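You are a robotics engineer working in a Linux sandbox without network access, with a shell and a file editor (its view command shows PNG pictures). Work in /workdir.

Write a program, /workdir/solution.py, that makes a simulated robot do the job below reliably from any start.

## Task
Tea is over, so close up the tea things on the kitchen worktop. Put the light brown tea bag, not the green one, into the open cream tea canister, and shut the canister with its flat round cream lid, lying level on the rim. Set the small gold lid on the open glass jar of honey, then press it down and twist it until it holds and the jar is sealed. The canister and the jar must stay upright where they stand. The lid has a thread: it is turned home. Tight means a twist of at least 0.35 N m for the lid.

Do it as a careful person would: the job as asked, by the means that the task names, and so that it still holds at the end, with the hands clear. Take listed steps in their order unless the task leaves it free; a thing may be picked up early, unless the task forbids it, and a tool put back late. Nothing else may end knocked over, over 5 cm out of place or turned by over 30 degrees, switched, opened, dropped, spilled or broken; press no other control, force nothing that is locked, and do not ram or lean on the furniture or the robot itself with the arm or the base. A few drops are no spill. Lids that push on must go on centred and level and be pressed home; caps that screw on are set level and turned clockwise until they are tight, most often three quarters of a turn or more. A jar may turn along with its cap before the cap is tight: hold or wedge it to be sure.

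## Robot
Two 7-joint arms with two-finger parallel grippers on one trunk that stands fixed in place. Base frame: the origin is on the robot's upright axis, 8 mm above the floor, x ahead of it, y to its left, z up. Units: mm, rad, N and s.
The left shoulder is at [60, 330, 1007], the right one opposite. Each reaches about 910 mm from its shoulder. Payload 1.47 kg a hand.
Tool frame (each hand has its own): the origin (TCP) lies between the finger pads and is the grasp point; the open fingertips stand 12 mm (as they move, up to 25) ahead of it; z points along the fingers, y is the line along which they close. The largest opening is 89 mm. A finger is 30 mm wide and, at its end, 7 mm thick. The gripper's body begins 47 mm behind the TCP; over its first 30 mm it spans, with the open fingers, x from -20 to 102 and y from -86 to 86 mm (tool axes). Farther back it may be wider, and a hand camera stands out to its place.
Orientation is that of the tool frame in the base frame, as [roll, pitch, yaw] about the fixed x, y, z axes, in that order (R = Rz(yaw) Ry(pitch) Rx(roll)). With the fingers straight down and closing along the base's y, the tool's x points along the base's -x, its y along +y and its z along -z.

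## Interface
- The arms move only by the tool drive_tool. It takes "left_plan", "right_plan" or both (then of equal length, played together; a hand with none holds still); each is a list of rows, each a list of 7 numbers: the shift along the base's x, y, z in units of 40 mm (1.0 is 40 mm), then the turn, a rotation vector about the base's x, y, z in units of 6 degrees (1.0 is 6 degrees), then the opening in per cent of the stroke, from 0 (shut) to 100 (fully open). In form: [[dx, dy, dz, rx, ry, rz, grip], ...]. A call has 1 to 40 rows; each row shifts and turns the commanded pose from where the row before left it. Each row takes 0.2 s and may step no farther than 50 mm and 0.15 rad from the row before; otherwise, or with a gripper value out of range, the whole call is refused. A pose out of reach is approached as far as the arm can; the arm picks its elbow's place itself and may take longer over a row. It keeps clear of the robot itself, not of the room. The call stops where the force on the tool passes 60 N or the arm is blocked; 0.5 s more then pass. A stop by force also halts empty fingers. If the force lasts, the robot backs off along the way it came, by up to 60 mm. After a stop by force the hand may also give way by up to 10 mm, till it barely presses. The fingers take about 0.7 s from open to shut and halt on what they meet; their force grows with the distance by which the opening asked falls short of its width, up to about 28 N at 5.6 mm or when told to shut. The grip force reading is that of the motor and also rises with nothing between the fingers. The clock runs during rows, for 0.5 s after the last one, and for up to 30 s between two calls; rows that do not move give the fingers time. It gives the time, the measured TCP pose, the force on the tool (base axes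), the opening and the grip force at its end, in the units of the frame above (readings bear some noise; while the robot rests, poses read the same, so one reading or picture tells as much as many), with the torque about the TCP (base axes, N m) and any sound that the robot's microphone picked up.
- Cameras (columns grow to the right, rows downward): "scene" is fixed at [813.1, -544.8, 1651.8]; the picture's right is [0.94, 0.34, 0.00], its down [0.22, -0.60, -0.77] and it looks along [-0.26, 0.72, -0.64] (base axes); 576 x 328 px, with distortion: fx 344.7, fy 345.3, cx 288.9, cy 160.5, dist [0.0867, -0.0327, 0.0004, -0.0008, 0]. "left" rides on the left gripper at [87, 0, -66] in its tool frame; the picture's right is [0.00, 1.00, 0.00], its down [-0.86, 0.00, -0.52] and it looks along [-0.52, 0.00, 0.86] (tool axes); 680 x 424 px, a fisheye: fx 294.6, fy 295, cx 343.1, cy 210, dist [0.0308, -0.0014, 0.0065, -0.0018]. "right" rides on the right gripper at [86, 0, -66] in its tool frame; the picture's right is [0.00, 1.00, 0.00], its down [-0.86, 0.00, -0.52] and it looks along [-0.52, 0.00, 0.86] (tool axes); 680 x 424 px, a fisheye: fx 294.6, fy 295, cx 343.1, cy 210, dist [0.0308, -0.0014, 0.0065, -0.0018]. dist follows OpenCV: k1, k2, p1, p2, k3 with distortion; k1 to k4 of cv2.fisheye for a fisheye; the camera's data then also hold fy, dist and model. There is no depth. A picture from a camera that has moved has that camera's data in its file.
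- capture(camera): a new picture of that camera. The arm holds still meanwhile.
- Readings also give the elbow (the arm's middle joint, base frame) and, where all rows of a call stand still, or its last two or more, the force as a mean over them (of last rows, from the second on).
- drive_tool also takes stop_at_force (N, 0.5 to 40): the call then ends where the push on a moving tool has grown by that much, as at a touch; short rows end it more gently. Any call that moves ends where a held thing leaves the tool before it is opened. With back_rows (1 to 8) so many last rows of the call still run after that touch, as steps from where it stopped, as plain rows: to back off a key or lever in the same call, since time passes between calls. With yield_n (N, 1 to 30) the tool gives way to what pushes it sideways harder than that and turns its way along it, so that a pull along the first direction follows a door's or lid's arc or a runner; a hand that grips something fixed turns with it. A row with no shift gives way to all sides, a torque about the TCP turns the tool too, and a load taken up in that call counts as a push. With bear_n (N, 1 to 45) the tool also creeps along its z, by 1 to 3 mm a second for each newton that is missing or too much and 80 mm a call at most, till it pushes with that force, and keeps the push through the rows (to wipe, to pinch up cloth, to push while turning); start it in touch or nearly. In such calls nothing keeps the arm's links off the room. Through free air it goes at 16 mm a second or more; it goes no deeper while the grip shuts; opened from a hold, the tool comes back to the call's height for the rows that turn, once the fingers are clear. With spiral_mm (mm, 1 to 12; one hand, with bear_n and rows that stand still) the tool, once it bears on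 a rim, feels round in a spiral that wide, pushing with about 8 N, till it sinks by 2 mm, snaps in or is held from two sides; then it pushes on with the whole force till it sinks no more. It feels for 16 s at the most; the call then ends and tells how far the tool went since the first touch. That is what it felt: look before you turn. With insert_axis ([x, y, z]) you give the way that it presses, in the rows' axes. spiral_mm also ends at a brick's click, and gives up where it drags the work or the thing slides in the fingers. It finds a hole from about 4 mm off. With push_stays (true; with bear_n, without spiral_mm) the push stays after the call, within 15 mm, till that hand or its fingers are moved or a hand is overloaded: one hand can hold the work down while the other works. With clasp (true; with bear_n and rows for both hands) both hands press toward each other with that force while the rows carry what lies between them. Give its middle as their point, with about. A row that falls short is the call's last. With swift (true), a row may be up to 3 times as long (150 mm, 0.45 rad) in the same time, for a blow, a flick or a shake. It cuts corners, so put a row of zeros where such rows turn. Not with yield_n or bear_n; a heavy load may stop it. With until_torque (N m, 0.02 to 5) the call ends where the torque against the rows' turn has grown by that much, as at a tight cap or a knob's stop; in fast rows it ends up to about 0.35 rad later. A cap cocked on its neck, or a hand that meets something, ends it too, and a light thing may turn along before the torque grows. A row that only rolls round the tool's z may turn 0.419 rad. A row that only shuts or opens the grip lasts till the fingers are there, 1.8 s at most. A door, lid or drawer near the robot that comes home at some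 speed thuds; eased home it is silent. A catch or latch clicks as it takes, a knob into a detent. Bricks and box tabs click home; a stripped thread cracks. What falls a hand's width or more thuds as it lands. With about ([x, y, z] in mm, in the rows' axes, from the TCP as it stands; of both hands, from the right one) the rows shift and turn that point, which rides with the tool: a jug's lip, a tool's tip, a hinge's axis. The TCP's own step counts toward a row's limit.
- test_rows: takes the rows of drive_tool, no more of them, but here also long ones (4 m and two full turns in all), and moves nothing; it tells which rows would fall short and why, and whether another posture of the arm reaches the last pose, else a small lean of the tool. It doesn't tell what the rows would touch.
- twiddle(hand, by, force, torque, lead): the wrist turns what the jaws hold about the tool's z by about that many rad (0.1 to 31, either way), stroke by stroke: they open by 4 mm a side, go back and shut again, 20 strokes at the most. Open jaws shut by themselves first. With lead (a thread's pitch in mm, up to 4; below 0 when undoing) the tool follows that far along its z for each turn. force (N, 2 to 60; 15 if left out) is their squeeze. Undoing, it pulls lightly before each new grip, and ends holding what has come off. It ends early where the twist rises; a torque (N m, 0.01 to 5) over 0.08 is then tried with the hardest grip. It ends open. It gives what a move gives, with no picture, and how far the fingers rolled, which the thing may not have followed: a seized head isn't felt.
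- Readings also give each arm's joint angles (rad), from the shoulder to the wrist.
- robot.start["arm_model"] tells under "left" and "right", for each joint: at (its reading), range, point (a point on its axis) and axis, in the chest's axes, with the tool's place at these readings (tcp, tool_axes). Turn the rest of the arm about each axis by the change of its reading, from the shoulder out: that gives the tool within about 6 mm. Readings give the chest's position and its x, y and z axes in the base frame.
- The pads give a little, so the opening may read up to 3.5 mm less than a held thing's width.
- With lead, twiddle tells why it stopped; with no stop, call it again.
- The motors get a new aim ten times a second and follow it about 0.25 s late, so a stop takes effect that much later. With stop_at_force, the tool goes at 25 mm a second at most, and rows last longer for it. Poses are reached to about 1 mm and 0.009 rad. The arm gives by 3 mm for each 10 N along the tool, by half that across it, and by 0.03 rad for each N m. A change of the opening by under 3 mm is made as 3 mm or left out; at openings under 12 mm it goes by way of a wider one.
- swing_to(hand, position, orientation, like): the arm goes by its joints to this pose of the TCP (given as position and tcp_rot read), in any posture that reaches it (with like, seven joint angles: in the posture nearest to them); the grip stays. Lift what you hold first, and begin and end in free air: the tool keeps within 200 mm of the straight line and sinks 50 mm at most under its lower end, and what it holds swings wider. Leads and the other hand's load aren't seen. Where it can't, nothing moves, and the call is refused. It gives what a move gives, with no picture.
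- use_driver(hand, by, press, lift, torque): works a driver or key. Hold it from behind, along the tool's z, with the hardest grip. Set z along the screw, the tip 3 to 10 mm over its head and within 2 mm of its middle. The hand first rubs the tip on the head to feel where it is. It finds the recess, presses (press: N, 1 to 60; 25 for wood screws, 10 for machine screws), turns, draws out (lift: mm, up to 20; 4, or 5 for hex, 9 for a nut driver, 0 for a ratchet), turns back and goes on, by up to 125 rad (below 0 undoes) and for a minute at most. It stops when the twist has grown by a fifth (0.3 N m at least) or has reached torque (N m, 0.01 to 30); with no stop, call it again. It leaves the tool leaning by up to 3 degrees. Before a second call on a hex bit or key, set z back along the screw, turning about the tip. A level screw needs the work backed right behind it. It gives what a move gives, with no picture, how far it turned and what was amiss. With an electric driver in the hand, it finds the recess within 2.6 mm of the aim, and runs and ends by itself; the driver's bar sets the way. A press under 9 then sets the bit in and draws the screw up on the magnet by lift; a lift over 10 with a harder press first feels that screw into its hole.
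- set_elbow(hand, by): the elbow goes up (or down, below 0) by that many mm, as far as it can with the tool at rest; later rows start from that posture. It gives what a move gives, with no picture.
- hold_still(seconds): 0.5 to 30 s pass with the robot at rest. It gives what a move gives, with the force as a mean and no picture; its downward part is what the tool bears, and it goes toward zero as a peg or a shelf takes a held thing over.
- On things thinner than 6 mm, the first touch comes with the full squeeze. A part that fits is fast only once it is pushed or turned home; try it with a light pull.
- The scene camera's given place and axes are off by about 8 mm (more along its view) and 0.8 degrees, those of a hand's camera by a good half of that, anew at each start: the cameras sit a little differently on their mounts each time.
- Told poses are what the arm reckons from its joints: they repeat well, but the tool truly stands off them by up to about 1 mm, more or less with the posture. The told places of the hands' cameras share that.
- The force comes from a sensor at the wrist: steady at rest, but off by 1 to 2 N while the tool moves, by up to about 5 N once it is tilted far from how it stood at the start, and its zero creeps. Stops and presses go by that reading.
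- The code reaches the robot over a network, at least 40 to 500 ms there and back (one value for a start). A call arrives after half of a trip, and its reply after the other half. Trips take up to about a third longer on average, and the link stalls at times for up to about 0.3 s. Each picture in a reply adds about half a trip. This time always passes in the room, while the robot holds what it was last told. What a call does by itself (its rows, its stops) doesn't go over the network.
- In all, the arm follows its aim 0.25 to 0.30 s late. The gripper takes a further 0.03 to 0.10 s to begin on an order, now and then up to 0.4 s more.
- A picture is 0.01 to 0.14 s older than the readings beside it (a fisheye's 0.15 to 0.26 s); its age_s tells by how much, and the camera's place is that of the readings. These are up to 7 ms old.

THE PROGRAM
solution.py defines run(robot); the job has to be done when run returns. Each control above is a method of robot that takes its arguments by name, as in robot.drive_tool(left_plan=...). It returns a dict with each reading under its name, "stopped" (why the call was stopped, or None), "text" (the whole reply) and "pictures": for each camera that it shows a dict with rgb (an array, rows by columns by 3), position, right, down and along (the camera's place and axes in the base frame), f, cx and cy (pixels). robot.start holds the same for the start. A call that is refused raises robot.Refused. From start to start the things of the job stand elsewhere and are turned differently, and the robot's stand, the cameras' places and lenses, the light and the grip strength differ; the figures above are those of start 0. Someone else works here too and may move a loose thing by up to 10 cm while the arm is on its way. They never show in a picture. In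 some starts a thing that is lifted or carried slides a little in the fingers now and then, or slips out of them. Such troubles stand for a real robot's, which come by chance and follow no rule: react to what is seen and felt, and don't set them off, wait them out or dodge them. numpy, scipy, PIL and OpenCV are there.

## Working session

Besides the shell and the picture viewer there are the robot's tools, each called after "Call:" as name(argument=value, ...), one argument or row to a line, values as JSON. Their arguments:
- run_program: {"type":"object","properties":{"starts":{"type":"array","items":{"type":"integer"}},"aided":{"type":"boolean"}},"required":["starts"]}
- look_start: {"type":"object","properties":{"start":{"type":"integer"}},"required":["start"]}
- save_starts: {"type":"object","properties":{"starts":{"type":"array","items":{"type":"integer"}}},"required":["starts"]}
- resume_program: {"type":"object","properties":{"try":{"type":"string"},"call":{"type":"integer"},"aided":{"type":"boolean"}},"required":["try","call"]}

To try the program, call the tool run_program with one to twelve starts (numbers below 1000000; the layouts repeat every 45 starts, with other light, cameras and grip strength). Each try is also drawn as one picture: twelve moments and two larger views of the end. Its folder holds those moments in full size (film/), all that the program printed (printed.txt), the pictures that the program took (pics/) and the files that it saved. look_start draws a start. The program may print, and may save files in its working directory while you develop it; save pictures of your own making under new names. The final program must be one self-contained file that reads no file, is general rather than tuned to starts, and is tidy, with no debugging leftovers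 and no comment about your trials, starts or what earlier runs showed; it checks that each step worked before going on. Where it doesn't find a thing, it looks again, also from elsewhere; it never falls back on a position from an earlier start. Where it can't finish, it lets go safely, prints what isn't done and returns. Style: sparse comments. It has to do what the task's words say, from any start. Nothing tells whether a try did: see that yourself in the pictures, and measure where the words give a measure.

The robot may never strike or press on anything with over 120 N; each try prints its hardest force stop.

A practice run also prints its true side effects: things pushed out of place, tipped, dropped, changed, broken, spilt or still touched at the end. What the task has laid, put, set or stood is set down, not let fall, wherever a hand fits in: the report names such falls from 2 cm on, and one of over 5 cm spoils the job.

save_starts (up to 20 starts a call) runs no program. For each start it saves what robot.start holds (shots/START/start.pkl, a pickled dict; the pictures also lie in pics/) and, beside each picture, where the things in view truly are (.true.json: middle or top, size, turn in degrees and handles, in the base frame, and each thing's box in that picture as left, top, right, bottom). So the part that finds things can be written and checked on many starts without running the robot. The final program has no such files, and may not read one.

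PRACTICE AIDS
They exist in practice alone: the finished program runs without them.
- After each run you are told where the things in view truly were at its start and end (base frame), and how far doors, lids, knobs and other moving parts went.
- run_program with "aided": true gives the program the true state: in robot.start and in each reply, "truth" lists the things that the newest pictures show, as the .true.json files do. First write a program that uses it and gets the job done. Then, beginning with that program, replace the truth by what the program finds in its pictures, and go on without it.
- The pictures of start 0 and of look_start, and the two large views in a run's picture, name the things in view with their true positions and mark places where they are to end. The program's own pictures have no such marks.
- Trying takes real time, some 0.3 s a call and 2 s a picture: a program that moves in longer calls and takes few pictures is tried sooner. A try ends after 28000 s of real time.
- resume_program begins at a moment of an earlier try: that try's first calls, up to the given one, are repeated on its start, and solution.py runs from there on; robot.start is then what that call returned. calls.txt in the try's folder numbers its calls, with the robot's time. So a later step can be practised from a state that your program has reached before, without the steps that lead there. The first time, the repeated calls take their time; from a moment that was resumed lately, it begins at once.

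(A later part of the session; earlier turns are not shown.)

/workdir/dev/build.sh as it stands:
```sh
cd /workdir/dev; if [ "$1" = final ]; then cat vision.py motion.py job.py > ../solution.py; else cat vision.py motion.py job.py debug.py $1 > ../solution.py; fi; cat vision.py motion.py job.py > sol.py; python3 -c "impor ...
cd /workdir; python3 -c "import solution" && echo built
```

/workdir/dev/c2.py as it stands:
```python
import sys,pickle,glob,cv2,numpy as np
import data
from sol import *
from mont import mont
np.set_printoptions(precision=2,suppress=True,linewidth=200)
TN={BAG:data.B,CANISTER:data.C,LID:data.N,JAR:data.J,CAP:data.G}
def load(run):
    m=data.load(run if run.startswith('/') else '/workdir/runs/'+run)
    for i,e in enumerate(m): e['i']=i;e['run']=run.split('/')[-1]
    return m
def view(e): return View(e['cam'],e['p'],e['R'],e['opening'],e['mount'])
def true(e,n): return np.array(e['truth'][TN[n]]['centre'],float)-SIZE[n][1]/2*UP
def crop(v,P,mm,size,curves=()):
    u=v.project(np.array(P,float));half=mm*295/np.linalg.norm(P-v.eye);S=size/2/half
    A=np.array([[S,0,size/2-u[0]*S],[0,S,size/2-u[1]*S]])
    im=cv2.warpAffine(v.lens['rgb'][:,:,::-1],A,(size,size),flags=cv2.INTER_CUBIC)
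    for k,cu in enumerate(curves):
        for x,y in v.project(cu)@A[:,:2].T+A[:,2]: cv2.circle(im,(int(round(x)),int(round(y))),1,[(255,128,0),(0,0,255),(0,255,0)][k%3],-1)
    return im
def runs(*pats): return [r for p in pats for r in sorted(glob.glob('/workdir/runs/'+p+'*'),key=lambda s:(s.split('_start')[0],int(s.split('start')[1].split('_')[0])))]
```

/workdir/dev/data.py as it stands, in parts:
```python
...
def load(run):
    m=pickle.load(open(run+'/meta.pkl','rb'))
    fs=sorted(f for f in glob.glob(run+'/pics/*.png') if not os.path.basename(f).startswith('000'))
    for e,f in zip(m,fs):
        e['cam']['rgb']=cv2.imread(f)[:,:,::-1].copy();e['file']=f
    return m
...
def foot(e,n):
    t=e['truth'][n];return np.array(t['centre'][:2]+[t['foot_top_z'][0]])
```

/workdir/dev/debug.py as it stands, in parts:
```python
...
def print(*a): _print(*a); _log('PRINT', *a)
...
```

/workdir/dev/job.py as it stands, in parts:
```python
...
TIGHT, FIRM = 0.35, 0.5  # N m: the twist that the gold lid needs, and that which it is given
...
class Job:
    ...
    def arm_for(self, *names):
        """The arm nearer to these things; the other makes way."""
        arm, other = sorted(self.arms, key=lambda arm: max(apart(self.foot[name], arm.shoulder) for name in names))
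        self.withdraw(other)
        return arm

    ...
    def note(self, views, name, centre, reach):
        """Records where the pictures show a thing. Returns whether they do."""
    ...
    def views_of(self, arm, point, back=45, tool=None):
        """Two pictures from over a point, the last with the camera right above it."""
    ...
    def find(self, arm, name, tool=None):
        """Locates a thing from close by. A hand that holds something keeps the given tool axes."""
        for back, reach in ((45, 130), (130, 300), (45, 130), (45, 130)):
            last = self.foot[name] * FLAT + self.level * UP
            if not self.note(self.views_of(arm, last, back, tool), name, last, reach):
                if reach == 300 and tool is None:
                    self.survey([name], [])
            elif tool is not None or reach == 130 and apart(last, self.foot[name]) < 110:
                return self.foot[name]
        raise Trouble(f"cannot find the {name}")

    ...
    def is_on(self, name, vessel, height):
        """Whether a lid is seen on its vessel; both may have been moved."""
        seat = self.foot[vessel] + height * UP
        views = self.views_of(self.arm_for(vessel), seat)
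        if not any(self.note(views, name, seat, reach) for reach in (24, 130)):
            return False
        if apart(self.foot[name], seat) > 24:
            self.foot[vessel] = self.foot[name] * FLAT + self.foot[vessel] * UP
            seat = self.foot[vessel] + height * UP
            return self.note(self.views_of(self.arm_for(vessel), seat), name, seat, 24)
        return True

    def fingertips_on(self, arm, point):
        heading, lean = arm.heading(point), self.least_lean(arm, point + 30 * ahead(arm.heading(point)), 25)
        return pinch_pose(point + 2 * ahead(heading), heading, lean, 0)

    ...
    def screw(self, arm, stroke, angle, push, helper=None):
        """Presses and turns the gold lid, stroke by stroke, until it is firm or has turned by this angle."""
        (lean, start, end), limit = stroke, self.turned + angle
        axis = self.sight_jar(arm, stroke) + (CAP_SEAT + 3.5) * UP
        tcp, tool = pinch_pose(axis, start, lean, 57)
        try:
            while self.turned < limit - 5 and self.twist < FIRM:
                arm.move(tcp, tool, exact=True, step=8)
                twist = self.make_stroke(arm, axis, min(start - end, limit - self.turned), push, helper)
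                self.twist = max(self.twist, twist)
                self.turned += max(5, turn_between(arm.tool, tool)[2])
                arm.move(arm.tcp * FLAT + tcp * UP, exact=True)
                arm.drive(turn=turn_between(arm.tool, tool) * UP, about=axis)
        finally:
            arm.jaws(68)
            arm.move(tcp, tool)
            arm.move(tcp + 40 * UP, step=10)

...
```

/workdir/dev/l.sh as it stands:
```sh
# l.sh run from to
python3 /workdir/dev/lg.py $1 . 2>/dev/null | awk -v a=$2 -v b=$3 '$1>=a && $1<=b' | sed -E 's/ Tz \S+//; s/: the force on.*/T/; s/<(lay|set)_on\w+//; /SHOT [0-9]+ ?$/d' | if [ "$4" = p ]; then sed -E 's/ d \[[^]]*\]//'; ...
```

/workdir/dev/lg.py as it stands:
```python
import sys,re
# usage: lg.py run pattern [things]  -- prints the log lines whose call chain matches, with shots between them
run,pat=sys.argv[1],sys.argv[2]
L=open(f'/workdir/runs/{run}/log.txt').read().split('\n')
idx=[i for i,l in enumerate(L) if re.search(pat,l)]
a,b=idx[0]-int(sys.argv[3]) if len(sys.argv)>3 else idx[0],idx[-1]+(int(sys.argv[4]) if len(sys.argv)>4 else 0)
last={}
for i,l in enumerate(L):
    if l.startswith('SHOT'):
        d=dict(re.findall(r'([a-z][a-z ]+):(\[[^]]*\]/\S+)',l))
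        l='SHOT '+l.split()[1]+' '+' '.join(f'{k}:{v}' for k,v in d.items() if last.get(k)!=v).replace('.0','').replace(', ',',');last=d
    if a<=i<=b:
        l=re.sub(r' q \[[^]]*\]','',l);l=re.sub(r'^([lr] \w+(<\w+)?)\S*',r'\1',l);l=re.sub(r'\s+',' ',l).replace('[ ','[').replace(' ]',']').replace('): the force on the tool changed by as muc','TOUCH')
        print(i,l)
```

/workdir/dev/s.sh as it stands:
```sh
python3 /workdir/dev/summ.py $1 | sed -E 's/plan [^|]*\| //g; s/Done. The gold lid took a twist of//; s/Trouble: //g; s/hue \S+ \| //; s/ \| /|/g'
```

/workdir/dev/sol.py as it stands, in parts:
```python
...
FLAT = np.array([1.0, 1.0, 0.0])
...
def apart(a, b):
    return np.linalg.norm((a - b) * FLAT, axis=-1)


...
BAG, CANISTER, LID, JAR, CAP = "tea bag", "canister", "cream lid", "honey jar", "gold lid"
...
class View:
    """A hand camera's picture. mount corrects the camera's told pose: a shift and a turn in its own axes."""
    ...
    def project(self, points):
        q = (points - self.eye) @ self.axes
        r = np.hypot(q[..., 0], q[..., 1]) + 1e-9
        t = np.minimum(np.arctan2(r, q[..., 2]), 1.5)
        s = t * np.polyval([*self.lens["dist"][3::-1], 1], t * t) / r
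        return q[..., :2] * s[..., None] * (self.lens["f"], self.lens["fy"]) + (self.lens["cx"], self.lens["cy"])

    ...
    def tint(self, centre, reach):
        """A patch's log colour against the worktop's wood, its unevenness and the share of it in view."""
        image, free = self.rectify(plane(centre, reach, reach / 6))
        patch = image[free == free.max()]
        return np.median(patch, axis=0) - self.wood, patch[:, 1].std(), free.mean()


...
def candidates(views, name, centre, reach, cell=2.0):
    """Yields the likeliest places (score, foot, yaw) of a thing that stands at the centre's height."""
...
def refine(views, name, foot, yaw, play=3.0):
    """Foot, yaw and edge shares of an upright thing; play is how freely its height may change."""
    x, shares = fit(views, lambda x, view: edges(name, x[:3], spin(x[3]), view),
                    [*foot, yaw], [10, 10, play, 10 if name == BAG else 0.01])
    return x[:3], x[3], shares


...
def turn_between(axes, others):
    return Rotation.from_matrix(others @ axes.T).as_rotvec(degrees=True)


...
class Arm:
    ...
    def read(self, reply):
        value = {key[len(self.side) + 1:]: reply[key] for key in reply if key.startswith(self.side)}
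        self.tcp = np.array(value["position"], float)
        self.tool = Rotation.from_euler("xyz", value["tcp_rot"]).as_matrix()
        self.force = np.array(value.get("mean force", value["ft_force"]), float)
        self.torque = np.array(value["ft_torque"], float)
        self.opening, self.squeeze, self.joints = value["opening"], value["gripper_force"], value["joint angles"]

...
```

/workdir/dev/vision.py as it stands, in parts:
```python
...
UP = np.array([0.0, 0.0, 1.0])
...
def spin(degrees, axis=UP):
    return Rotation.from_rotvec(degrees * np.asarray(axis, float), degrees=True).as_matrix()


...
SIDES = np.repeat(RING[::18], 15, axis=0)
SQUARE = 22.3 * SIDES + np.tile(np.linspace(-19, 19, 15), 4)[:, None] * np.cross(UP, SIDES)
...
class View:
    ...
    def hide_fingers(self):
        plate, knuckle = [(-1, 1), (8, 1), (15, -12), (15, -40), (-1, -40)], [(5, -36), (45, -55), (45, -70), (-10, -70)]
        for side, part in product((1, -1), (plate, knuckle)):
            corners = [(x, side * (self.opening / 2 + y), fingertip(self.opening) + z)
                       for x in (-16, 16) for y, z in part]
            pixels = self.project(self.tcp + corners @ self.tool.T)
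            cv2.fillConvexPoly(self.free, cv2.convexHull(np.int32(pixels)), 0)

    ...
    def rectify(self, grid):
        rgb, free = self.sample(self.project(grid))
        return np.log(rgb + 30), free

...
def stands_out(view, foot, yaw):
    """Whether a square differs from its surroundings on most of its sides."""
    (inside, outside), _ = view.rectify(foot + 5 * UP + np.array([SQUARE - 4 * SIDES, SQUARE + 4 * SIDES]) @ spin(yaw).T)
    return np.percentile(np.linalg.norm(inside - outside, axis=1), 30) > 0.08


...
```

```bash
cd /workdir/dev; python3 - <<'EOF'
s=open('job.py').read()
s=s.replace('''                self.turned += max(5, turn_between(arm.tool, tool)[2])
''','''                self.turned += max(5, turn_between(arm.tool, tool)[2])
                if twist > TIGHT:  # the pads may slip before the twist is firm
                    limit = min(limit, self.turned + 40)
''')
open('job.py','w').write(s)
v=open('vision.py').read()
v=v.replace('''        plate, knuckle = [(-1, 1), (8, 1), (15, -12), (15, -40), (-1, -40)], [(5, -36), (45, -55), (45, -70), (-10, -70)]
''','''        plate = [(-1, 1), (8, 1), (15, -12), (15, -40), (-1, -40)]
        knuckle = [(5, -36), (45, -55), (45, -70), (-10, -70)]
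''')
v=v.replace('''    (inside, outside), _ = view.rectify(foot + 5 * UP + np.array([SQUARE - 4 * SIDES, SQUARE + 4 * SIDES]) @ spin(yaw).T)
''','''    borders = np.array([SQUARE - 4 * SIDES, SQUARE + 4 * SIDES]) @ spin(yaw).T
    (inside, outside), _ = view.rectify(foot + 5 * UP + borders)
''')
open('vision.py','w').write(v)
EOF
sh build.sh; cat summ.py
```

```text
built
import sys,re,glob,numpy as np
# one line per event for every start of a run
for r in sorted(glob.glob(f'/workdir/runs/{sys.argv[1]}_start*'),key=lambda s:int(s.split('start')[1])):
    L=open(r+'/log.txt').read().split('\n');out=[];first={};cur={};prev={}
    def P(n): return np.array(eval(cur[n].split('/')[0]))
    def A(n,k=1): return float(cur[n].split('/')[k])
    f=lambda v:'('+','.join('%.0f'%x for x in v)+')'
    for i,l in enumerate(L):
        try:
            if l.startswith('SHOT'):
                cur=dict(re.findall(r'([a-z][a-z ]+):(\[[^]]*\]/\S+)',l))
                for n in cur: first.setdefault(n,(P(n),A(n)))
            elif l.startswith('CALL look_into') and 'False' not in l: out.append('hue '+l.split()[-1])
            elif l.startswith('CALL cream_lid_is_on'): out.append('lid '+l.split()[-1][0]);out[-1]+=f" rel{f(P('cream lid')-P('canister'))}t{A('cream lid',2):.0f} can{f((P('canister')-first['canister'][0])[:2])}"
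            elif l.startswith('CALL gold_lid_is_on'): out.append('cap '+l.split()[-1][0]);out[-1]+=f" rel{f(P('gold lid')-P('honey jar'))}t{A('gold lid',2):.0f} y{(A('gold lid')-A('honey jar'))%360:.0f} jar{f((P('honey jar')-first['honey jar'][0])[:2])}{(A('honey jar')-first['honey jar'][1]+180)%360-180:.0f}"
            elif l.startswith('CALL feel'): out.append(re.sub(r'\s+',' ',l[14:]))
            elif l.startswith('CALL plan'): out.append('plan '+re.sub(r'array|\s','',l[15:]))
            elif l.startswith('CALL make_stroke'):
                w=l.split()[2]
                if out[-1].startswith('s') and abs(int(out[-1].split(':')[1]))<12: out.pop()
                out.append('s'+w)
            elif l.startswith('CALL wring'): out.append('w'+l.split()[2])
            elif l.startswith('PRINT'): out.append(f'[{i}]'+l[6:70])
            elif re.match(r'(STILL|NOTE) .* False',l) and not (out and l[0]=='N' and 'N!' in out[-1]): out.append(f'[{i}]'+l[0]+'!'+l.split(' False')[0].split()[-1])
            elif l.startswith('HELD'):
                e=np.array(l.split('err')[1].strip(' []').split(),float);s=float(l.split('share')[1].split()[0]);t=l.split('tilt')[1].split()[:2]
                if np.abs(e).max()>2.2 or s<.6 or abs(abs(float(t[0]))-float(t[1]))>2: out.append(f'[{i}]H {l[5:13]} s{s} t{t[0]}/{t[1]} e{f(e)}')
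        except (KeyError,ValueError): pass
    try: out.append(f"END lid{f(P('cream lid')-P('canister'))}t{A('cream lid',2):.0f} can{f((P('canister')-first['canister'][0])[:2])}")
    except KeyError: pass
    print(r.split('start')[1]+':',' | '.join(out))
```

Call:
run_program(
  starts=[400,401,402,403,404,405,406,407,408,409,410,411],
)

```text
start 400: the program ran to its end; ended at 515 s after 284 calls; force stops 0; side effects: none; picture: runs/072_start400/film.png
truly, at the start (base frame, mm): breakfast tea bag middle [683.0, 239.0, 923.0], turned 4.0 degrees; tea canister middle [811.0, 269.0, 987.0], turned 4.0 degrees; tea canister lid middle [702.0, 391.0, 932.0], turned 4.0 degrees; clover honey jar middle [808.0, -39.0, 976.0], turned -117.0 degrees
truly, at the end (base frame, mm): tea canister middle [817.0, 267.0, 987.0], turned 4.0 degrees; tea canister lid middle [817.0, 267.0, 1059.0], turned -5.0 degrees; clover honey jar middle [806.0, -39.0, 976.0], turned -114.0 degrees
truly, parts that move: kettle lid turns from 0 (shut) to 82 (open) degrees: -0 at the start, -0 to -0 on the way, -0 at the end; cutlery unit right drawer slides from 0 (shut) to 417 (open) mm: 0 at the start, 0 to 0 on the way, 0 at the end; cutlery unit left drawer slides from 0 (shut) to 417 (open) mm: 0 at the start, 0 to 0 on the way, 0 at the end
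Done. The gold lid took a twist of 0.83 N m.

start 401: the program ran to its end; ended at 495 s after 303 calls; force stops 0; side effects: none; picture: runs/072_start401/film.png
truly, at the start (base frame, mm): breakfast tea bag middle [742.0, 140.0, 919.0], turned -6.0 degrees; tea canister middle [874.0, 146.0, 983.0], turned -6.0 degrees; tea canister lid middle [789.0, 286.0, 929.0], turned -6.0 degrees; clover honey jar middle [711.0, -143.0, 972.0], turned -126.0 degrees
truly, at the end (base frame, mm): tea canister middle [881.0, 143.0, 983.0], turned -6.0 degrees; tea canister lid middle [881.0, 143.0, 1056.0], turned 51.0 degrees; clover honey jar middle [707.0, -145.0, 972.0], turned -128.0 degrees
truly, parts that move: kettle lid turns from 0 (shut) to 82 (open) degrees: -0 at the start, -0 to -0 on the way, -0 at the end; cutlery unit right drawer slides from 0 (shut) to 417 (open) mm: 0 at the start, 0 to 0 on the way, 0 at the end; cutlery unit left drawer slides from 0 (shut) to 417 (open) mm: 0 at the start, 0 to 0 on the way, 0 at the end
Trouble: the cream lid slipped out of the fingers
Done. The gold lid took a twist of 0.57 N m.

start 402: the program ran to its end; ended at 524 s after 284 calls; force stops 0; side effects: none; picture: runs/072_start402/film.png
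truly, at the start (base frame, mm): breakfast tea bag middle [676.0, 303.0, 923.0], turned 7.0 degrees; tea canister middle [802.0, 339.0, 987.0], turned 7.0 degrees; tea canister lid middle [687.0, 456.0, 933.0], turned 7.0 degrees; clover honey jar middle [686.0, 50.0, 976.0], turned -137.0 degrees
truly, at the end (base frame, mm): tea canister middle [805.0, 338.0, 987.0], turned 6.0 degrees; tea canister lid middle [805.0, 338.0, 1060.0], turned -4.0 degrees; clover honey jar middle [684.0, 49.0, 976.0], turned -141.0 degrees
truly, parts that move: kettle lid turns from 0 (shut) to 82 (open) degrees: -0 at the start, -0 to -0 on the way, -0 at the end; cutlery unit right drawer slides from 0 (shut) to 417 (open) mm: 0 at the start, 0 to 0 on the way, 0 at the end; cutlery unit left drawer slides from 0 (shut) to 417 (open) mm: 0 at the start, 0 to 0 on the way, 0 at the end
Done. The gold lid took a twist of 0.61 N m.

start 403: the program ran to its end; ended at 539 s after 297 calls; force stops 0; side effects: none; picture: runs/072_start403/film.png
truly, at the start (base frame, mm): breakfast tea bag middle [687.0, 133.0, 925.0], turned -1.0 degrees; tea canister middle [817.0, 152.0, 989.0], turned -1.0 degrees; tea canister lid middle [719.0, 283.0, 934.0], turned -1.0 degrees; clover honey jar middle [658.0, -156.0, 978.0], turned -92.0 degrees
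truly, at the end (base frame, mm): tea canister middle [823.0, 151.0, 989.0], turned -1.0 degrees; tea canister lid middle [824.0, 151.0, 1061.0], turned -10.0 degrees; clover honey jar middle [657.0, -158.0, 978.0], turned -93.0 degrees; lid middle [657.0, -158.0, 1030.0], turned 105.0 degrees
truly, parts that move: kettle lid turns from 0 (shut) to 82 (open) degrees: -0 at the start, -0 to -0 on the way, -0 at the end; kettle switch turns from 0 (shut) to 14 (open) degrees: -0 at the start, -0 to -0 on the way, -0 at the end; cutlery unit right drawer slides from 0 (shut) to 417 (open) mm: 0 at the start, 0 to 0 on the way, 0 at the end
Done. The gold lid took a twist of 0.78 N m.

start 404: the program ran to its end; ended at 588 s after 282 calls; force stops 0; side effects: none; picture: runs/072_start404/film.png
truly, at the start (base frame, mm): breakfast tea bag middle [732.0, 242.0, 918.0], turned -1.0 degrees; tea canister middle [863.0, 260.0, 982.0], turned -1.0 degrees; tea canister lid middle [765.0, 391.0, 927.0], turned -1.0 degrees; clover honey jar middle [767.0, -24.0, 971.0], turned -66.0 degrees
truly, at the end (base frame, mm): tea canister middle [867.0, 260.0, 982.0], turned -2.0 degrees; tea canister lid middle [867.0, 260.0, 1054.0], turned -11.0 degrees; clover honey jar middle [763.0, -24.0, 971.0], turned -66.0 degrees
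truly, parts that move: kettle lid turns from 0 (shut) to 82 (open) degrees: -0 at the start, -0 to -0 on the way, -0 at the end; cutlery unit right drawer slides from 0 (shut) to 417 (open) mm: 0 at the start, 0 to 0 on the way, 0 at the end; cutlery unit left drawer slides from 0 (shut) to 417 (open) mm: 0 at the start, 0 to 0 on the way, 0 at the end
Done. The gold lid took a twist of 0.64 N m.

start 405: the program ran to its end; ended at 486 s after 282 calls; force stops 0; side effects: none; picture: runs/072_start405/film.png
truly, at the start (base frame, mm): breakfast tea bag middle [681.0, 265.0, 910.0], turned 7.0 degrees; tea canister middle [808.0, 300.0, 974.0], turned 7.0 degrees; tea canister lid middle [693.0, 418.0, 920.0], turned 7.0 degrees; clover honey jar middle [734.0, -45.0, 963.0], turned -123.0 degrees
truly, at the end (base frame, mm): tea canister middle [815.0, 300.0, 974.0], turned 7.0 degrees; tea canister lid middle [815.0, 300.0, 1047.0], turned -4.0 degrees; clover honey jar middle [732.0, -44.0, 963.0], turned -124.0 degrees
truly, parts that move: kettle lid turns from 0 (shut) to 82 (open) degrees: -0 at the start, -0 to -0 on the way, -0 at the end; cutlery unit right drawer slides from 0 (shut) to 417 (open) mm: 0 at the start, 0 to 0 on the way, 0 at the end; cutlery unit left drawer slides from 0 (shut) to 417 (open) mm: 0 at the start, 0 to 0 on the way, 0 at the end
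Done. The gold lid took a twist of 0.59 N m.

start 406: the program ran to its end; ended at 469 s after 292 calls; force stops 0; side effects: none; picture: runs/072_start406/film.png
truly, at the start (base frame, mm): breakfast tea bag middle [616.0, -384.0, 914.0], turned -50.0 degrees; tea canister middle [715.0, -470.0, 978.0], turned -50.0 degrees; tea canister lid middle [750.0, -310.0, 924.0], turned -50.0 degrees; clover honey jar middle [504.0, -610.0, 967.0], turned 161.0 degrees
truly, at the end (base frame, mm): breakfast tea bag middle [719.0, -472.0, 918.0], turned -9.0 degrees; tea canister middle [721.0, -472.0, 978.0], turned -49.0 degrees; tea canister lid middle [721.0, -472.0, 1051.0], turned -63.0 degrees; clover honey jar middle [501.0, -610.0, 967.0], turned 145.0 degrees; lid middle [501.0, -610.0, 1020.0], turned 43.0 degrees
truly, parts that move: front right ring knob turns from 0 (shut) to 165 (open) degrees: 0 at the start, 0 to 0 on the way, 0 at the end; back right ring knob turns from 0 (shut) to 165 (open) degrees: 0 at the start, 0 to 0 on the way, 0 at the end; top oven dial turns from 0 (shut) to 200 (open) degrees: 0 at the start, 0 to 0 on the way, 0 at the end; kettle lid turns from 0 (shut) to 82 (open) degrees: -0 at the start, -0 to -0 on the way, -0 at the end; cutlery unit right drawer slides from 0 (shut) to 417 (open) mm: 0 at the start, 0 to 0 on the way, 0 at the end; cutlery unit left drawer slides from 0 (shut) to 417 (open) mm: 0 at the start, 0 to 0 on the way, 0 at the end
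Done. The gold lid took a twist of 0.50 N m.

start 407: the program ran to its end; ended at 666 s after 338 calls; force stops 0; side effects: none; picture: runs/072_start407/film.png
truly, at the start (base frame, mm): breakfast tea bag middle [670.0, 242.0, 921.0], turned 3.0 degrees; tea canister middle [799.0, 268.0, 985.0], turned 3.0 degrees; tea canister lid middle [692.0, 393.0, 931.0], turned 3.0 degrees; clover honey jar middle [697.0, 23.0, 974.0], turned -70.0 degrees
truly, at the end (base frame, mm): tea canister middle [804.0, 267.0, 985.0], turned 3.0 degrees; tea canister lid middle [804.0, 267.0, 1058.0], turned -8.0 degrees; clover honey jar middle [687.0, 27.0, 974.0], turned -69.0 degrees
truly, parts that move: kettle lid turns from 0 (shut) to 82 (open) degrees: -0 at the start, -0 to -0 on the way, -0 at the end; cutlery unit right drawer slides from 0 (shut) to 417 (open) mm: 0 at the start, 0 to 0 on the way, 0 at the end; cutlery unit left drawer slides from 0 (shut) to 417 (open) mm: 0 at the start, 0 to 0 on the way, 0 at the end
Done. The gold lid took a twist of 0.74 N m.

start 408: the program ran to its end; ended at 517 s after 313 calls; force stops 0; side effects: none; picture: runs/072_start408/film.png
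truly, at the start (base frame, mm): breakfast tea bag middle [701.0, 197.0, 917.0], turned -1.0 degrees; tea canister middle [831.0, 215.0, 981.0], turned -1.0 degrees; tea canister lid middle [733.0, 347.0, 927.0], turned -1.0 degrees; clover honey jar middle [649.0, -53.0, 970.0], turned 82.0 degrees
truly, at the end (base frame, mm): tea canister middle [838.0, 215.0, 981.0], turned -1.0 degrees; tea canister lid middle [838.0, 215.0, 1054.0], turned -11.0 degrees; clover honey jar middle [647.0, -53.0, 970.0], turned 81.0 degrees
truly, parts that move: kettle lid turns from 0 (shut) to 82 (open) degrees: -0 at the start, -0 to -0 on the way, -0 at the end; cutlery unit right drawer slides from 0 (shut) to 417 (open) mm: 0 at the start, 0 to 0 on the way, 0 at the end; kettle switch turns from 0 (shut) to 14 (open) degrees: -0 at the start, -0 to -0 on the way, -0 at the end; cutlery unit left drawer slides from 0 (shut) to 417 (open) mm: 0 at the start, 0 to 0 on the way, 0 at the end
Trouble: cannot find the honey jar
Done. The gold lid took a twist of 0.56 N m.

start 409: the program ran to its end; ended at 501 s after 284 calls; force stops 0; side effects: none; picture: runs/072_start409/film.png
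truly, at the start (base frame, mm): breakfast tea bag middle [638.0, 115.0, 909.0], turned -2.0 degrees; tea canister middle [768.0, 131.0, 973.0], turned -2.0 degrees; tea canister lid middle [673.0, 264.0, 919.0], turned -2.0 degrees; clover honey jar middle [735.0, -198.0, 962.0], turned -52.0 degrees
truly, at the end (base frame, mm): tea canister middle [778.0, 130.0, 973.0], turned -1.0 degrees; tea canister lid middle [778.0, 130.0, 1046.0], turned -11.0 degrees; clover honey jar middle [730.0, -200.0, 962.0], turned -54.0 degrees
truly, parts that move: kettle lid turns from 0 (shut) to 82 (open) degrees: -0 at the start, -0 to -0 on the way, -0 at the end; cutlery unit right drawer slides from 0 (shut) to 417 (open) mm: 0 at the start, 0 to 0 on the way, 0 at the end
Done. The gold lid took a twist of 0.71 N m.

start 410: the program ran to its end; ended at 545 s after 323 calls; force stops 0; side effects: none; picture: runs/072_start410/film.png
truly, at the start (base frame, mm): breakfast tea bag middle [735.0, 125.0, 916.0], turned -5.0 degrees; tea canister middle [866.0, 133.0, 980.0], turned -5.0 degrees; tea canister lid middle [779.0, 271.0, 926.0], turned -5.0 degrees; clover honey jar middle [761.0, -197.0, 969.0], turned -45.0 degrees
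truly, at the end (base frame, mm): tea canister middle [874.0, 132.0, 980.0], turned -6.0 degrees; tea canister lid middle [874.0, 132.0, 1053.0], turned -14.0 degrees; clover honey jar middle [756.0, -198.0, 969.0], turned -47.0 degrees
truly, parts that move: kettle lid turns from 0 (shut) to 82 (open) degrees: -0 at the start, -0 to -0 on the way, -0 at the end; cutlery unit right drawer slides from 0 (shut) to 417 (open) mm: 0 at the start, 0 to 0 on the way, 0 at the end; cutlery unit left drawer slides from 0 (shut) to 417 (open) mm: 0 at the start, 0 to 0 on the way, 0 at the end
Done. The gold lid took a twist of 0.57 N m.

start 411: the program ran to its end; ended at 484 s after 280 calls; force stops 0; side effects: none; picture: runs/072_start411/film.png
truly, at the start (base frame, mm): breakfast tea bag middle [644.0, 131.0, 928.0], turned 4.0 degrees; tea canister middle [772.0, 160.0, 992.0], turned 4.0 degrees; tea canister lid middle [663.0, 283.0, 937.0], turned 4.0 degrees; clover honey jar middle [660.0, -177.0, 981.0], turned -32.0 degrees
truly, at the end (base frame, mm): tea canister middle [777.0, 159.0, 992.0], turned 4.0 degrees; tea canister lid middle [777.0, 159.0, 1064.0], turned -4.0 degrees; clover honey jar middle [659.0, -176.0, 981.0], turned -34.0 degrees; lid middle [659.0, -176.0, 1033.0], turned 106.0 degrees
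truly, parts that move: kettle lid turns from 0 (shut) to 82 (open) degrees: -0 at the start, -0 to -0 on the way, -0 at the end; cutlery unit right drawer slides from 0 (shut) to 417 (open) mm: 0 at the start, 0 to 0 on the way, 0 at the end; cutlery unit left drawer slides from 0 (shut) to 417 (open) mm: 0 at the start, 0 to 0 on the way, 0 at the end
Done. The gold lid took a twist of 0.62 N m.
```

```bash
cd /workdir/dev; sh s.sh 072; ls ../runs/072_start408 ../runs/072_start408/film
```

```text
400: lid T|[0. 0.1 0. ]|cap T|s263:83|cap T|[ 0.1 0. -0.3]|[321] 0.83 N m.
401: [85]the cream lid slipped out of the fingers|[91]N!lid|lid F|[119]S!canister|lid T|[0.5 0.5 0.5]|cap T|s271:57|cap T|[1.6 1.7 1.5]|[349] 0.57 N m.
402: [45]H tea bag  s0.55 t-0.4/None e(nan,nan,nan)|[69]S!lid|lid T|[-0.3 -0.1 -0.4]|cap T|s271:61|cap T|[0.1 0.2 0.2]|[322] 0.61 N m.
403: lid T|[0.3 0.2 0. ]|cap T|s249:20|s269:78|cap T|[0.9 1.1 1.4]|[335] 0.78 N m.
404: [69]S!lid|lid T|[0.1 0.1 0.2]|cap T|s266:64|cap T|[0. 0.1 0. ]|[321] 0.64 N m.
405: [31]S!bag|lid T|[-0.2 -0.5 -0.3]|cap T|s271:59|cap T|[1. 1. 0.9]|[321] 0.59 N m.
406: [16]N!lid|lid T|[1.1 1.2 1.2]|cap T|s220:5|cap T|w13.5:50|cap T|[0.9 1.1 1. ]|[336] 0.50 N m.
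407: lid T|[0.2 0.1 0. ]|cap T|s276:50|s281:74|cap T|[-0.3 -0.3 -0.4]|[378] 0.74 N m.
408: lid T|[0.5 0.5 0.4]|[187]N!lid|cap F|[194]N!jar|[218]cannot find the honey jar|cap T|s220:27|s269:56|cap T|[-0.7 -0.7 -0.6]|[357] 0.56 N m.
409: lid T|[0.5 0.3 0.5]|cap T|s273:71|cap T|[-0.4 -0.4 -0.5]|[320] 0.71 N m.
410: [46]H tea bag  s0.39 t-16.1/None e(nan,nan,nan)|hue 0.158|[116]S!lid|lid T|[-0.5 -0.4 -0.5]|cap T|s271:57|cap T|[-0.5 -0.7 -0.5]|[372] 0.57 N m.
411: lid T|[0.3 0.2 0.2]|cap T|s250:21|s270:62|cap T|[0.5 0.3 0.4]|[318] 0.62 N m.
../runs/072_start408:
calls.txt
film
film.png
log.txt
meta.pkl
pics
printed.txt
solution.py

../runs/072_start408/film:
00_0s.png
01_28s.png
02_52s.png
03_80s.png
04_103s.png
05_132s.png
06_167s.png
07_210s.png
08_264s.png
09_352s.png
10_436s.png
11_517s.png
```

View /workdir/runs/072_start408/film.png

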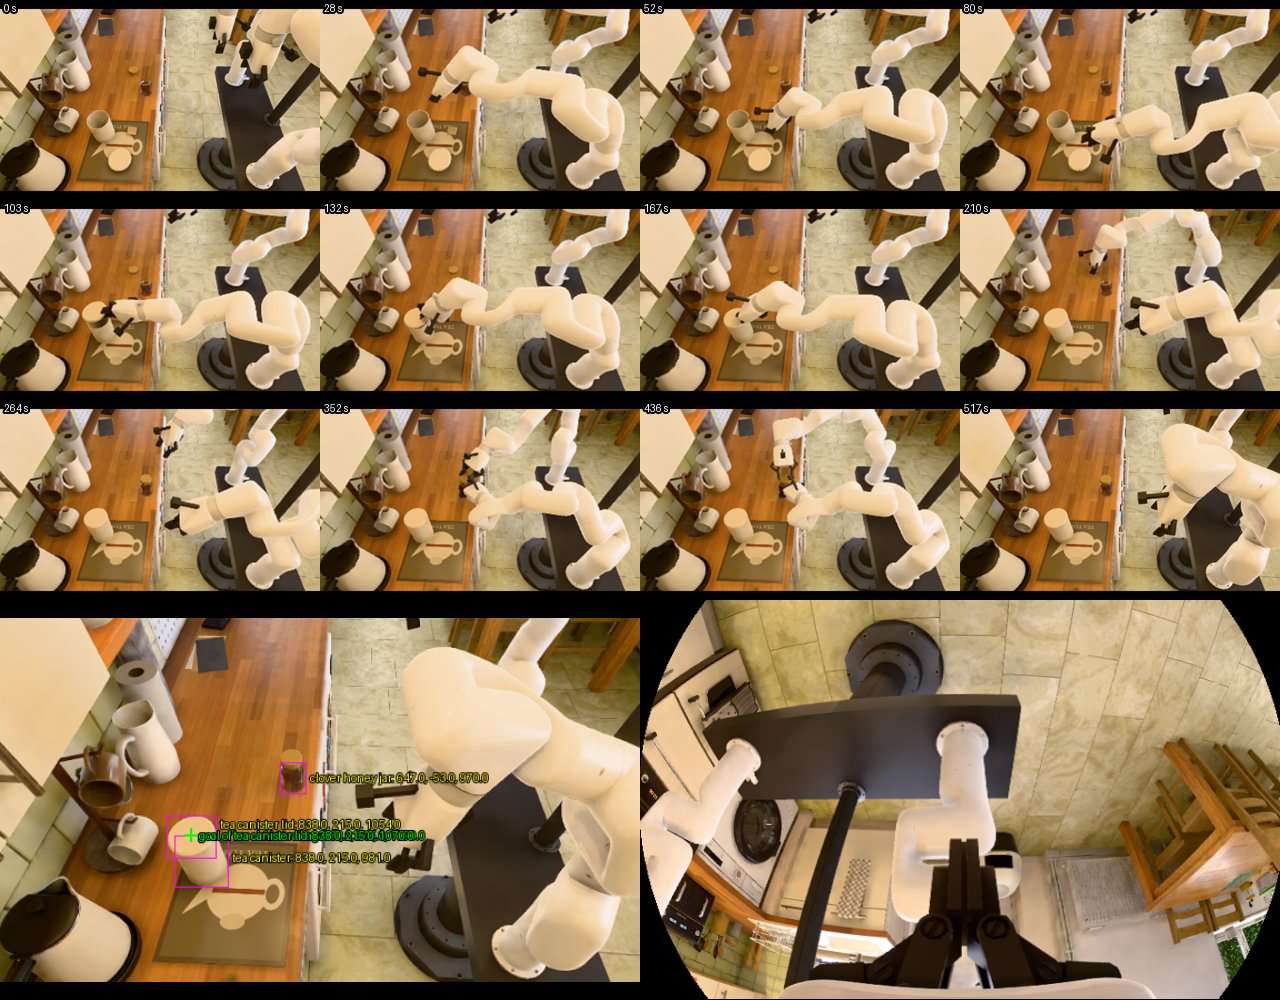

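```bash
cd /workdir/dev; cat t_cap.py; grep -n -E "SHOT|NOTE|CALL" ../runs/072_start408/log.txt | awk -F: '$1>180 && $1<232' | cut -c1-90; ls ../runs/072_start408/pics | head -3
```

```text
import glob,re,sys,numpy as np
v=lambda l,k:np.array(l.split(f' {k} [')[1].split(']')[0].split(),float)
for r in sorted(sum([glob.glob(f'/workdir/runs/{a}_start*') for a in sys.argv[1:]],[])):
    L=open(r+'/log.txt').read().split('\n');out=[];on=False
    for l in L:
        if l.startswith('HELD gold'): e=l.split('err')[1];out=[re.sub(r'\s+',' ',e)]
        if l.startswith('STILL honey') : out.append(re.sub(r'\s+',' ',l.split('err')[1]))
        m=re.match(r'[lr] (touch<ease_on<set|ease_on<set|touch<set_on|set_on_gold)',l)
        if m: out.append({'touch<ease_on<set':'t','ease_on<set':'e','touch<set_on':'T','set_on_gold':'S'}[m[1]]+'%.0f/%.0f%s'%(v(l,'d')[2],v(l,'F')[2],'!' if l.split(']')[-1].strip() else ''))
        if out and (l.startswith('CALL release [a') or 'neck' in l): print(r.split('start')[1],*out,'X' if 'neck' in l else re.sub(r'[a-zA-Z() \[\]]','',l));out=[]
181:CALL release [array([-2.2,  0.2, -7.7])]
185:SHOT 30
187:SHOT 31
188:NOTE gold lid False [ 744.8 -224.4  916.1] err 
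189:NOTE gold lid False [ 744.8 -224.4  916.1] err 
190:CALL gold_lid_is_on False
192:SHOT 32
194:SHOT 33
195:NOTE honey jar False [649.5 -53.1 913.9] err 
197:SHOT 34
199:SHOT 35
200:NOTE honey jar False [649.5 -53.1 913.9] err 
202:SHOT 36
203:NOTE honey jar False [649.5 -53.1 913.9] err 
204:NOTE honey jar False [649.5 -53.1 913.9] err 
206:SHOT 37
207:NOTE honey jar False [649.5 -53.1 913.9] err 
208:NOTE honey jar True [650.6 -80.4 915.9] err [nan nan nan]
210:SHOT 38
212:SHOT 39
213:NOTE honey jar False [650.6 -80.4 915.9] err 
215:SHOT 40
217:SHOT 41
218:NOTE honey jar False [650.6 -80.4 915.9] err 
222:SHOT 42
224:SHOT 43
225:NOTE gold lid True [ 646.8  -53.8 1019.8] err [nan nan nan]
227:SHOT 44
229:SHOT 45
230:NOTE gold lid True [ 646.9  -53.3 1018.5] err [nan nan nan]
231:CALL gold_lid_is_on True
000_left.json
000_left.png
000_right.json
```

```bash
cd /workdir/dev; cat t_held.py | head -20; cat data.py; ls ../runs/072_start408/pics | sed -n 1,12p; ls ../runs/072_start408/pics | wc -l
```

```text
from c2 import *
import sol
from multiprocessing import Pool
class A: pass
def one(r):
    out=[]
    try: m=load(r)
    except Exception: return out
    for mode in MODES:
        sol.edges=MODES[mode]
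        j=Job.__new__(Job);j.taken_from={};res=[]
        for e in m:
            if not (e['tag'].startswith('look<pinch_lid') or e['tag'].startswith('look<bring<lay')) or e['opening']<8: continue
            a=A();a.tcp,a.tool,a.opening=e['p'],e['R'],e['opening']
            if 'pinch' in e['tag']:
                axes=facing(a.tool)@spin(LID_DROOP,(0,1,0));j.held=(axes@(44,0,-8)-flange_pose(ZERO,a.tool,a.opening)[0])@a.tool,a.tool.T@axes
            sh=[]
            def ft(*x):
                r=FT(*x);sh.append(r[2]);return r[0],r[1],r[2]+BONUS
            sol.fit_tilted=ft
import pickle,glob,os,cv2,numpy as np
np.set_printoptions(precision=2,suppress=True,linewidth=200)
N='tea canister lid';B='breakfast tea bag';C='tea canister';J='clover honey jar';G='lid'
RUNS=sorted(glob.glob('/workdir/runs/019_start*')+glob.glob('/workdir/runs/020_start*'),key=lambda s:int(s.split('start')[1]))
def load(run):
    m=pickle.load(open(run+'/meta.pkl','rb'))
    fs=sorted(f for f in glob.glob(run+'/pics/*.png') if not os.path.basename(f).startswith('000'))
    for e,f in zip(m,fs):
        e['cam']['rgb']=cv2.imread(f)[:,:,::-1].copy();e['file']=f
    return m
def num(run): return int(run.split('start')[1])
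def foot(e,n):
    t=e['truth'][n];return np.array(t['centre'][:2]+[t['foot_top_z'][0]])
000_left.json
000_left.png
000_right.json
000_right.png
000_scene.json
000_scene.png
004_left.json
004_left.png
006_left.json
006_left.png
008_left.json
008_left.png
106
```

```bash
cd /workdir/dev; cat > t_408.py <<'EOF'
from sol import *
from data import load
m=load('/workdir/runs/072_start408')
V=lambda i:View(m[i]['cam'],m[i]['p'],m[i]['R'],m[i]['opening'],m[i]['mount'])
seat=np.array([649.5,-53.1,913.9+104])
ims=[]
for ids in ((30,31),(42,43)):
    vs=[V(i) for i in ids]
    for s,f,y in candidates(vs,CAP,seat,24):
        print(ids,s,f,[ (v.tint(f+15*UP,15)) for v in vs], refine(vs,CAP,f,0)[2])
    for v in vs:
        c=v.project(seat+15*UP).astype(int); ims.append(cv2.resize(v.lens['rgb'][c[1]-80:c[1]+80,c[0]-80:c[0]+80],None,fx=1.5,fy=1.5))
cv2.imwrite('/workdir/pics/a408.png',np.hstack(ims)[:,:,::-1])
EOF
python3 t_408.py
```

```text
(42, 43) 0.7321790093457351 [ 646.5  -54.1 1017.9] [(array([0.2 , 0.35, 0.47], dtype=float32), np.float32(0.015261717), np.float32(1.0)), (array([0.16, 0.33, 0.52], dtype=float32), np.float32(0.019192144), np.float32(1.0))] [0.86 0.99]
```

View /workdir/pics/a408.png

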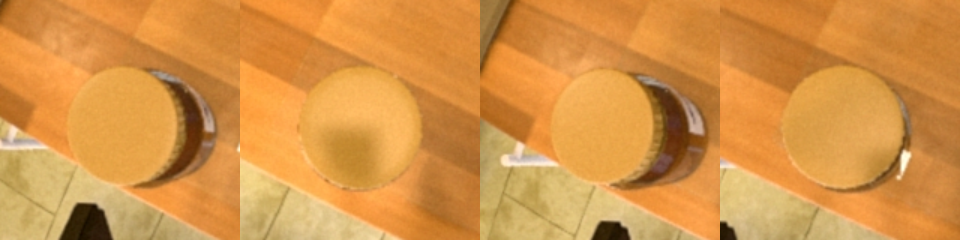

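```bash
cd /workdir/dev; python3 - <<'EOF'
s=open('job.py').read()
a=s.index('        seat = self.foot[vessel] + height * UP\n        views = self.views_of(self.arm_for(vessel), seat)')
b=s.index('    def fingertips_on')
s=s[:a]+'''        for back in (45, 75, 105):
            seat = self.foot[vessel] + height * UP
            views = self.views_of(self.arm_for(vessel), seat, back)
            if any(self.note(views, name, seat, reach) for reach in (24, 130)):
                if apart(self.foot[name], seat) < 24:
                    return True
                self.foot[vessel] = self.foot[name] * FLAT + self.foot[vessel] * UP
        return False

'''+s[b:]
s=s.replace("((45, 130), (130, 300), (45, 130), (45, 130)):","((45, 130), (130, 300), (45, 130), (75, 130), (20, 130)):")
open('job.py','w').write(s)
EOF
sh l.sh 072_start401 70 88; grep -n -E "HELD|NOTE|CALL|STILL" ../runs/072_start410/log.txt | sed -n 8,24p | cut -c1-110
```

```text
70 l reach_for<pinch_lid d [0.4 -0.8 -35.9] F [0.2 0.4 0.3] op 28.6 G 0.0 
71 l move<reach_for d [-0.2 1.6 -1.9] F [0.2 0.6 0.1] op 28.6 G 0.0 
72 l move<reach_for d [0. 0. 0.3] F [0.1 0.3 -0.1] op 28.6 G 0.1 
73 l move<reach_for d [0.3 -1.4 -1.3] F [0.2 0.2 0.2] op 28.6 G 0.1 
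74 l move<reach_for d [-0.1 0.8 1.4] F [0.5 0.8 0.4] op 28.6 G 0.1 
76 STILL cream lid True ['0.97', '0.85', '0.47'] err [nan nan nan]
77 l touch<pinch_lid d [-0.1 -0.5 -5.2] F [0.3 0.5 0.8] op 28.6 G 0.1 TOUCH
78 l touch<pinch_lid d [-0.1 0. 0.] F [0.7 0.3 1.1] op 28.6 G 0.1 T
79 l pinch_lid d [20.7 -1.4 -0.2] F [0.2 0.4 0.5] op 28.6 G 0.0 
80 l jaws<pinch_lid d [0. -0.1 -0.1] F [0.1 0.3 0.3] op 22.4 G 28.2 
81 l move<pinch_lid d [9.3 0. 30.6] F [0.2 0.3 -0.2] op 22.4 G 27.5 
82 l move<pinch_lid d [-0.4 -0.4 96.6] F [0.3 0.4 0.3] op 0.0 G 20.3 : the held thing left the tool; the comman
83 l move<pinch_lid d [0.3 0.3 51.9] F [0.4 0.6 0.1] op 0.0 G 20.0 
85 PRINT Trouble: the cream lid slipped out of the fingers
86 l move<travel d [-239. 42. 88.5] F [0.4 0.2 -0.3] op 0.0 G 20.6 
87 l move<travel d [38.9 -14.5 -40.7] F [0.3 0.6 0.] op 88.7 G 0.1 
28:NOTE tea bag True [735.3 124.1 914.2] err [nan nan nan]
32:STILL tea bag True ['0.93', '0.85', '0.93'] err [nan nan nan]
36:STILL tea bag True ['0.93', '0.85', '0.83'] err [nan nan nan]
47:HELD tea bag [-15.7  -0.   23.8] from [-15.7  -0.   23.8] share 0.39 tilt -16.1 None err [nan nan nan]
48:STILL canister True ['0.93', '0.86', '0.72'] err [nan nan nan]
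52:CALL release []
60:NOTE canister True [866.5 132.  911.7] err [nan nan nan]
61:CALL look_into_canister 0.011
62:CALL tea_bag_is_in False
67:NOTE tea bag True [789.2 126.1 911.8] err [nan nan nan]
71:STILL tea bag True ['0.96', '0.95', '0.91'] err [nan nan nan]
76:STILL tea bag True ['0.94', '0.94', '0.85'] err [nan nan nan]
86:HELD tea bag [-17.7  -0.   24.9] from [-18.3  -0.   23.6] share 0.70 tilt 14.1 None err [nan nan nan]
87:STILL canister True ['0.93', '0.87', '0.89'] err [nan nan nan]
91:CALL release []
99:NOTE canister True [866.2 132.2 912.3] err [nan nan nan]
100:CALL look_into_canister 0.158
```

```bash
cd /workdir/dev; sh build.sh
```

```text
built
```

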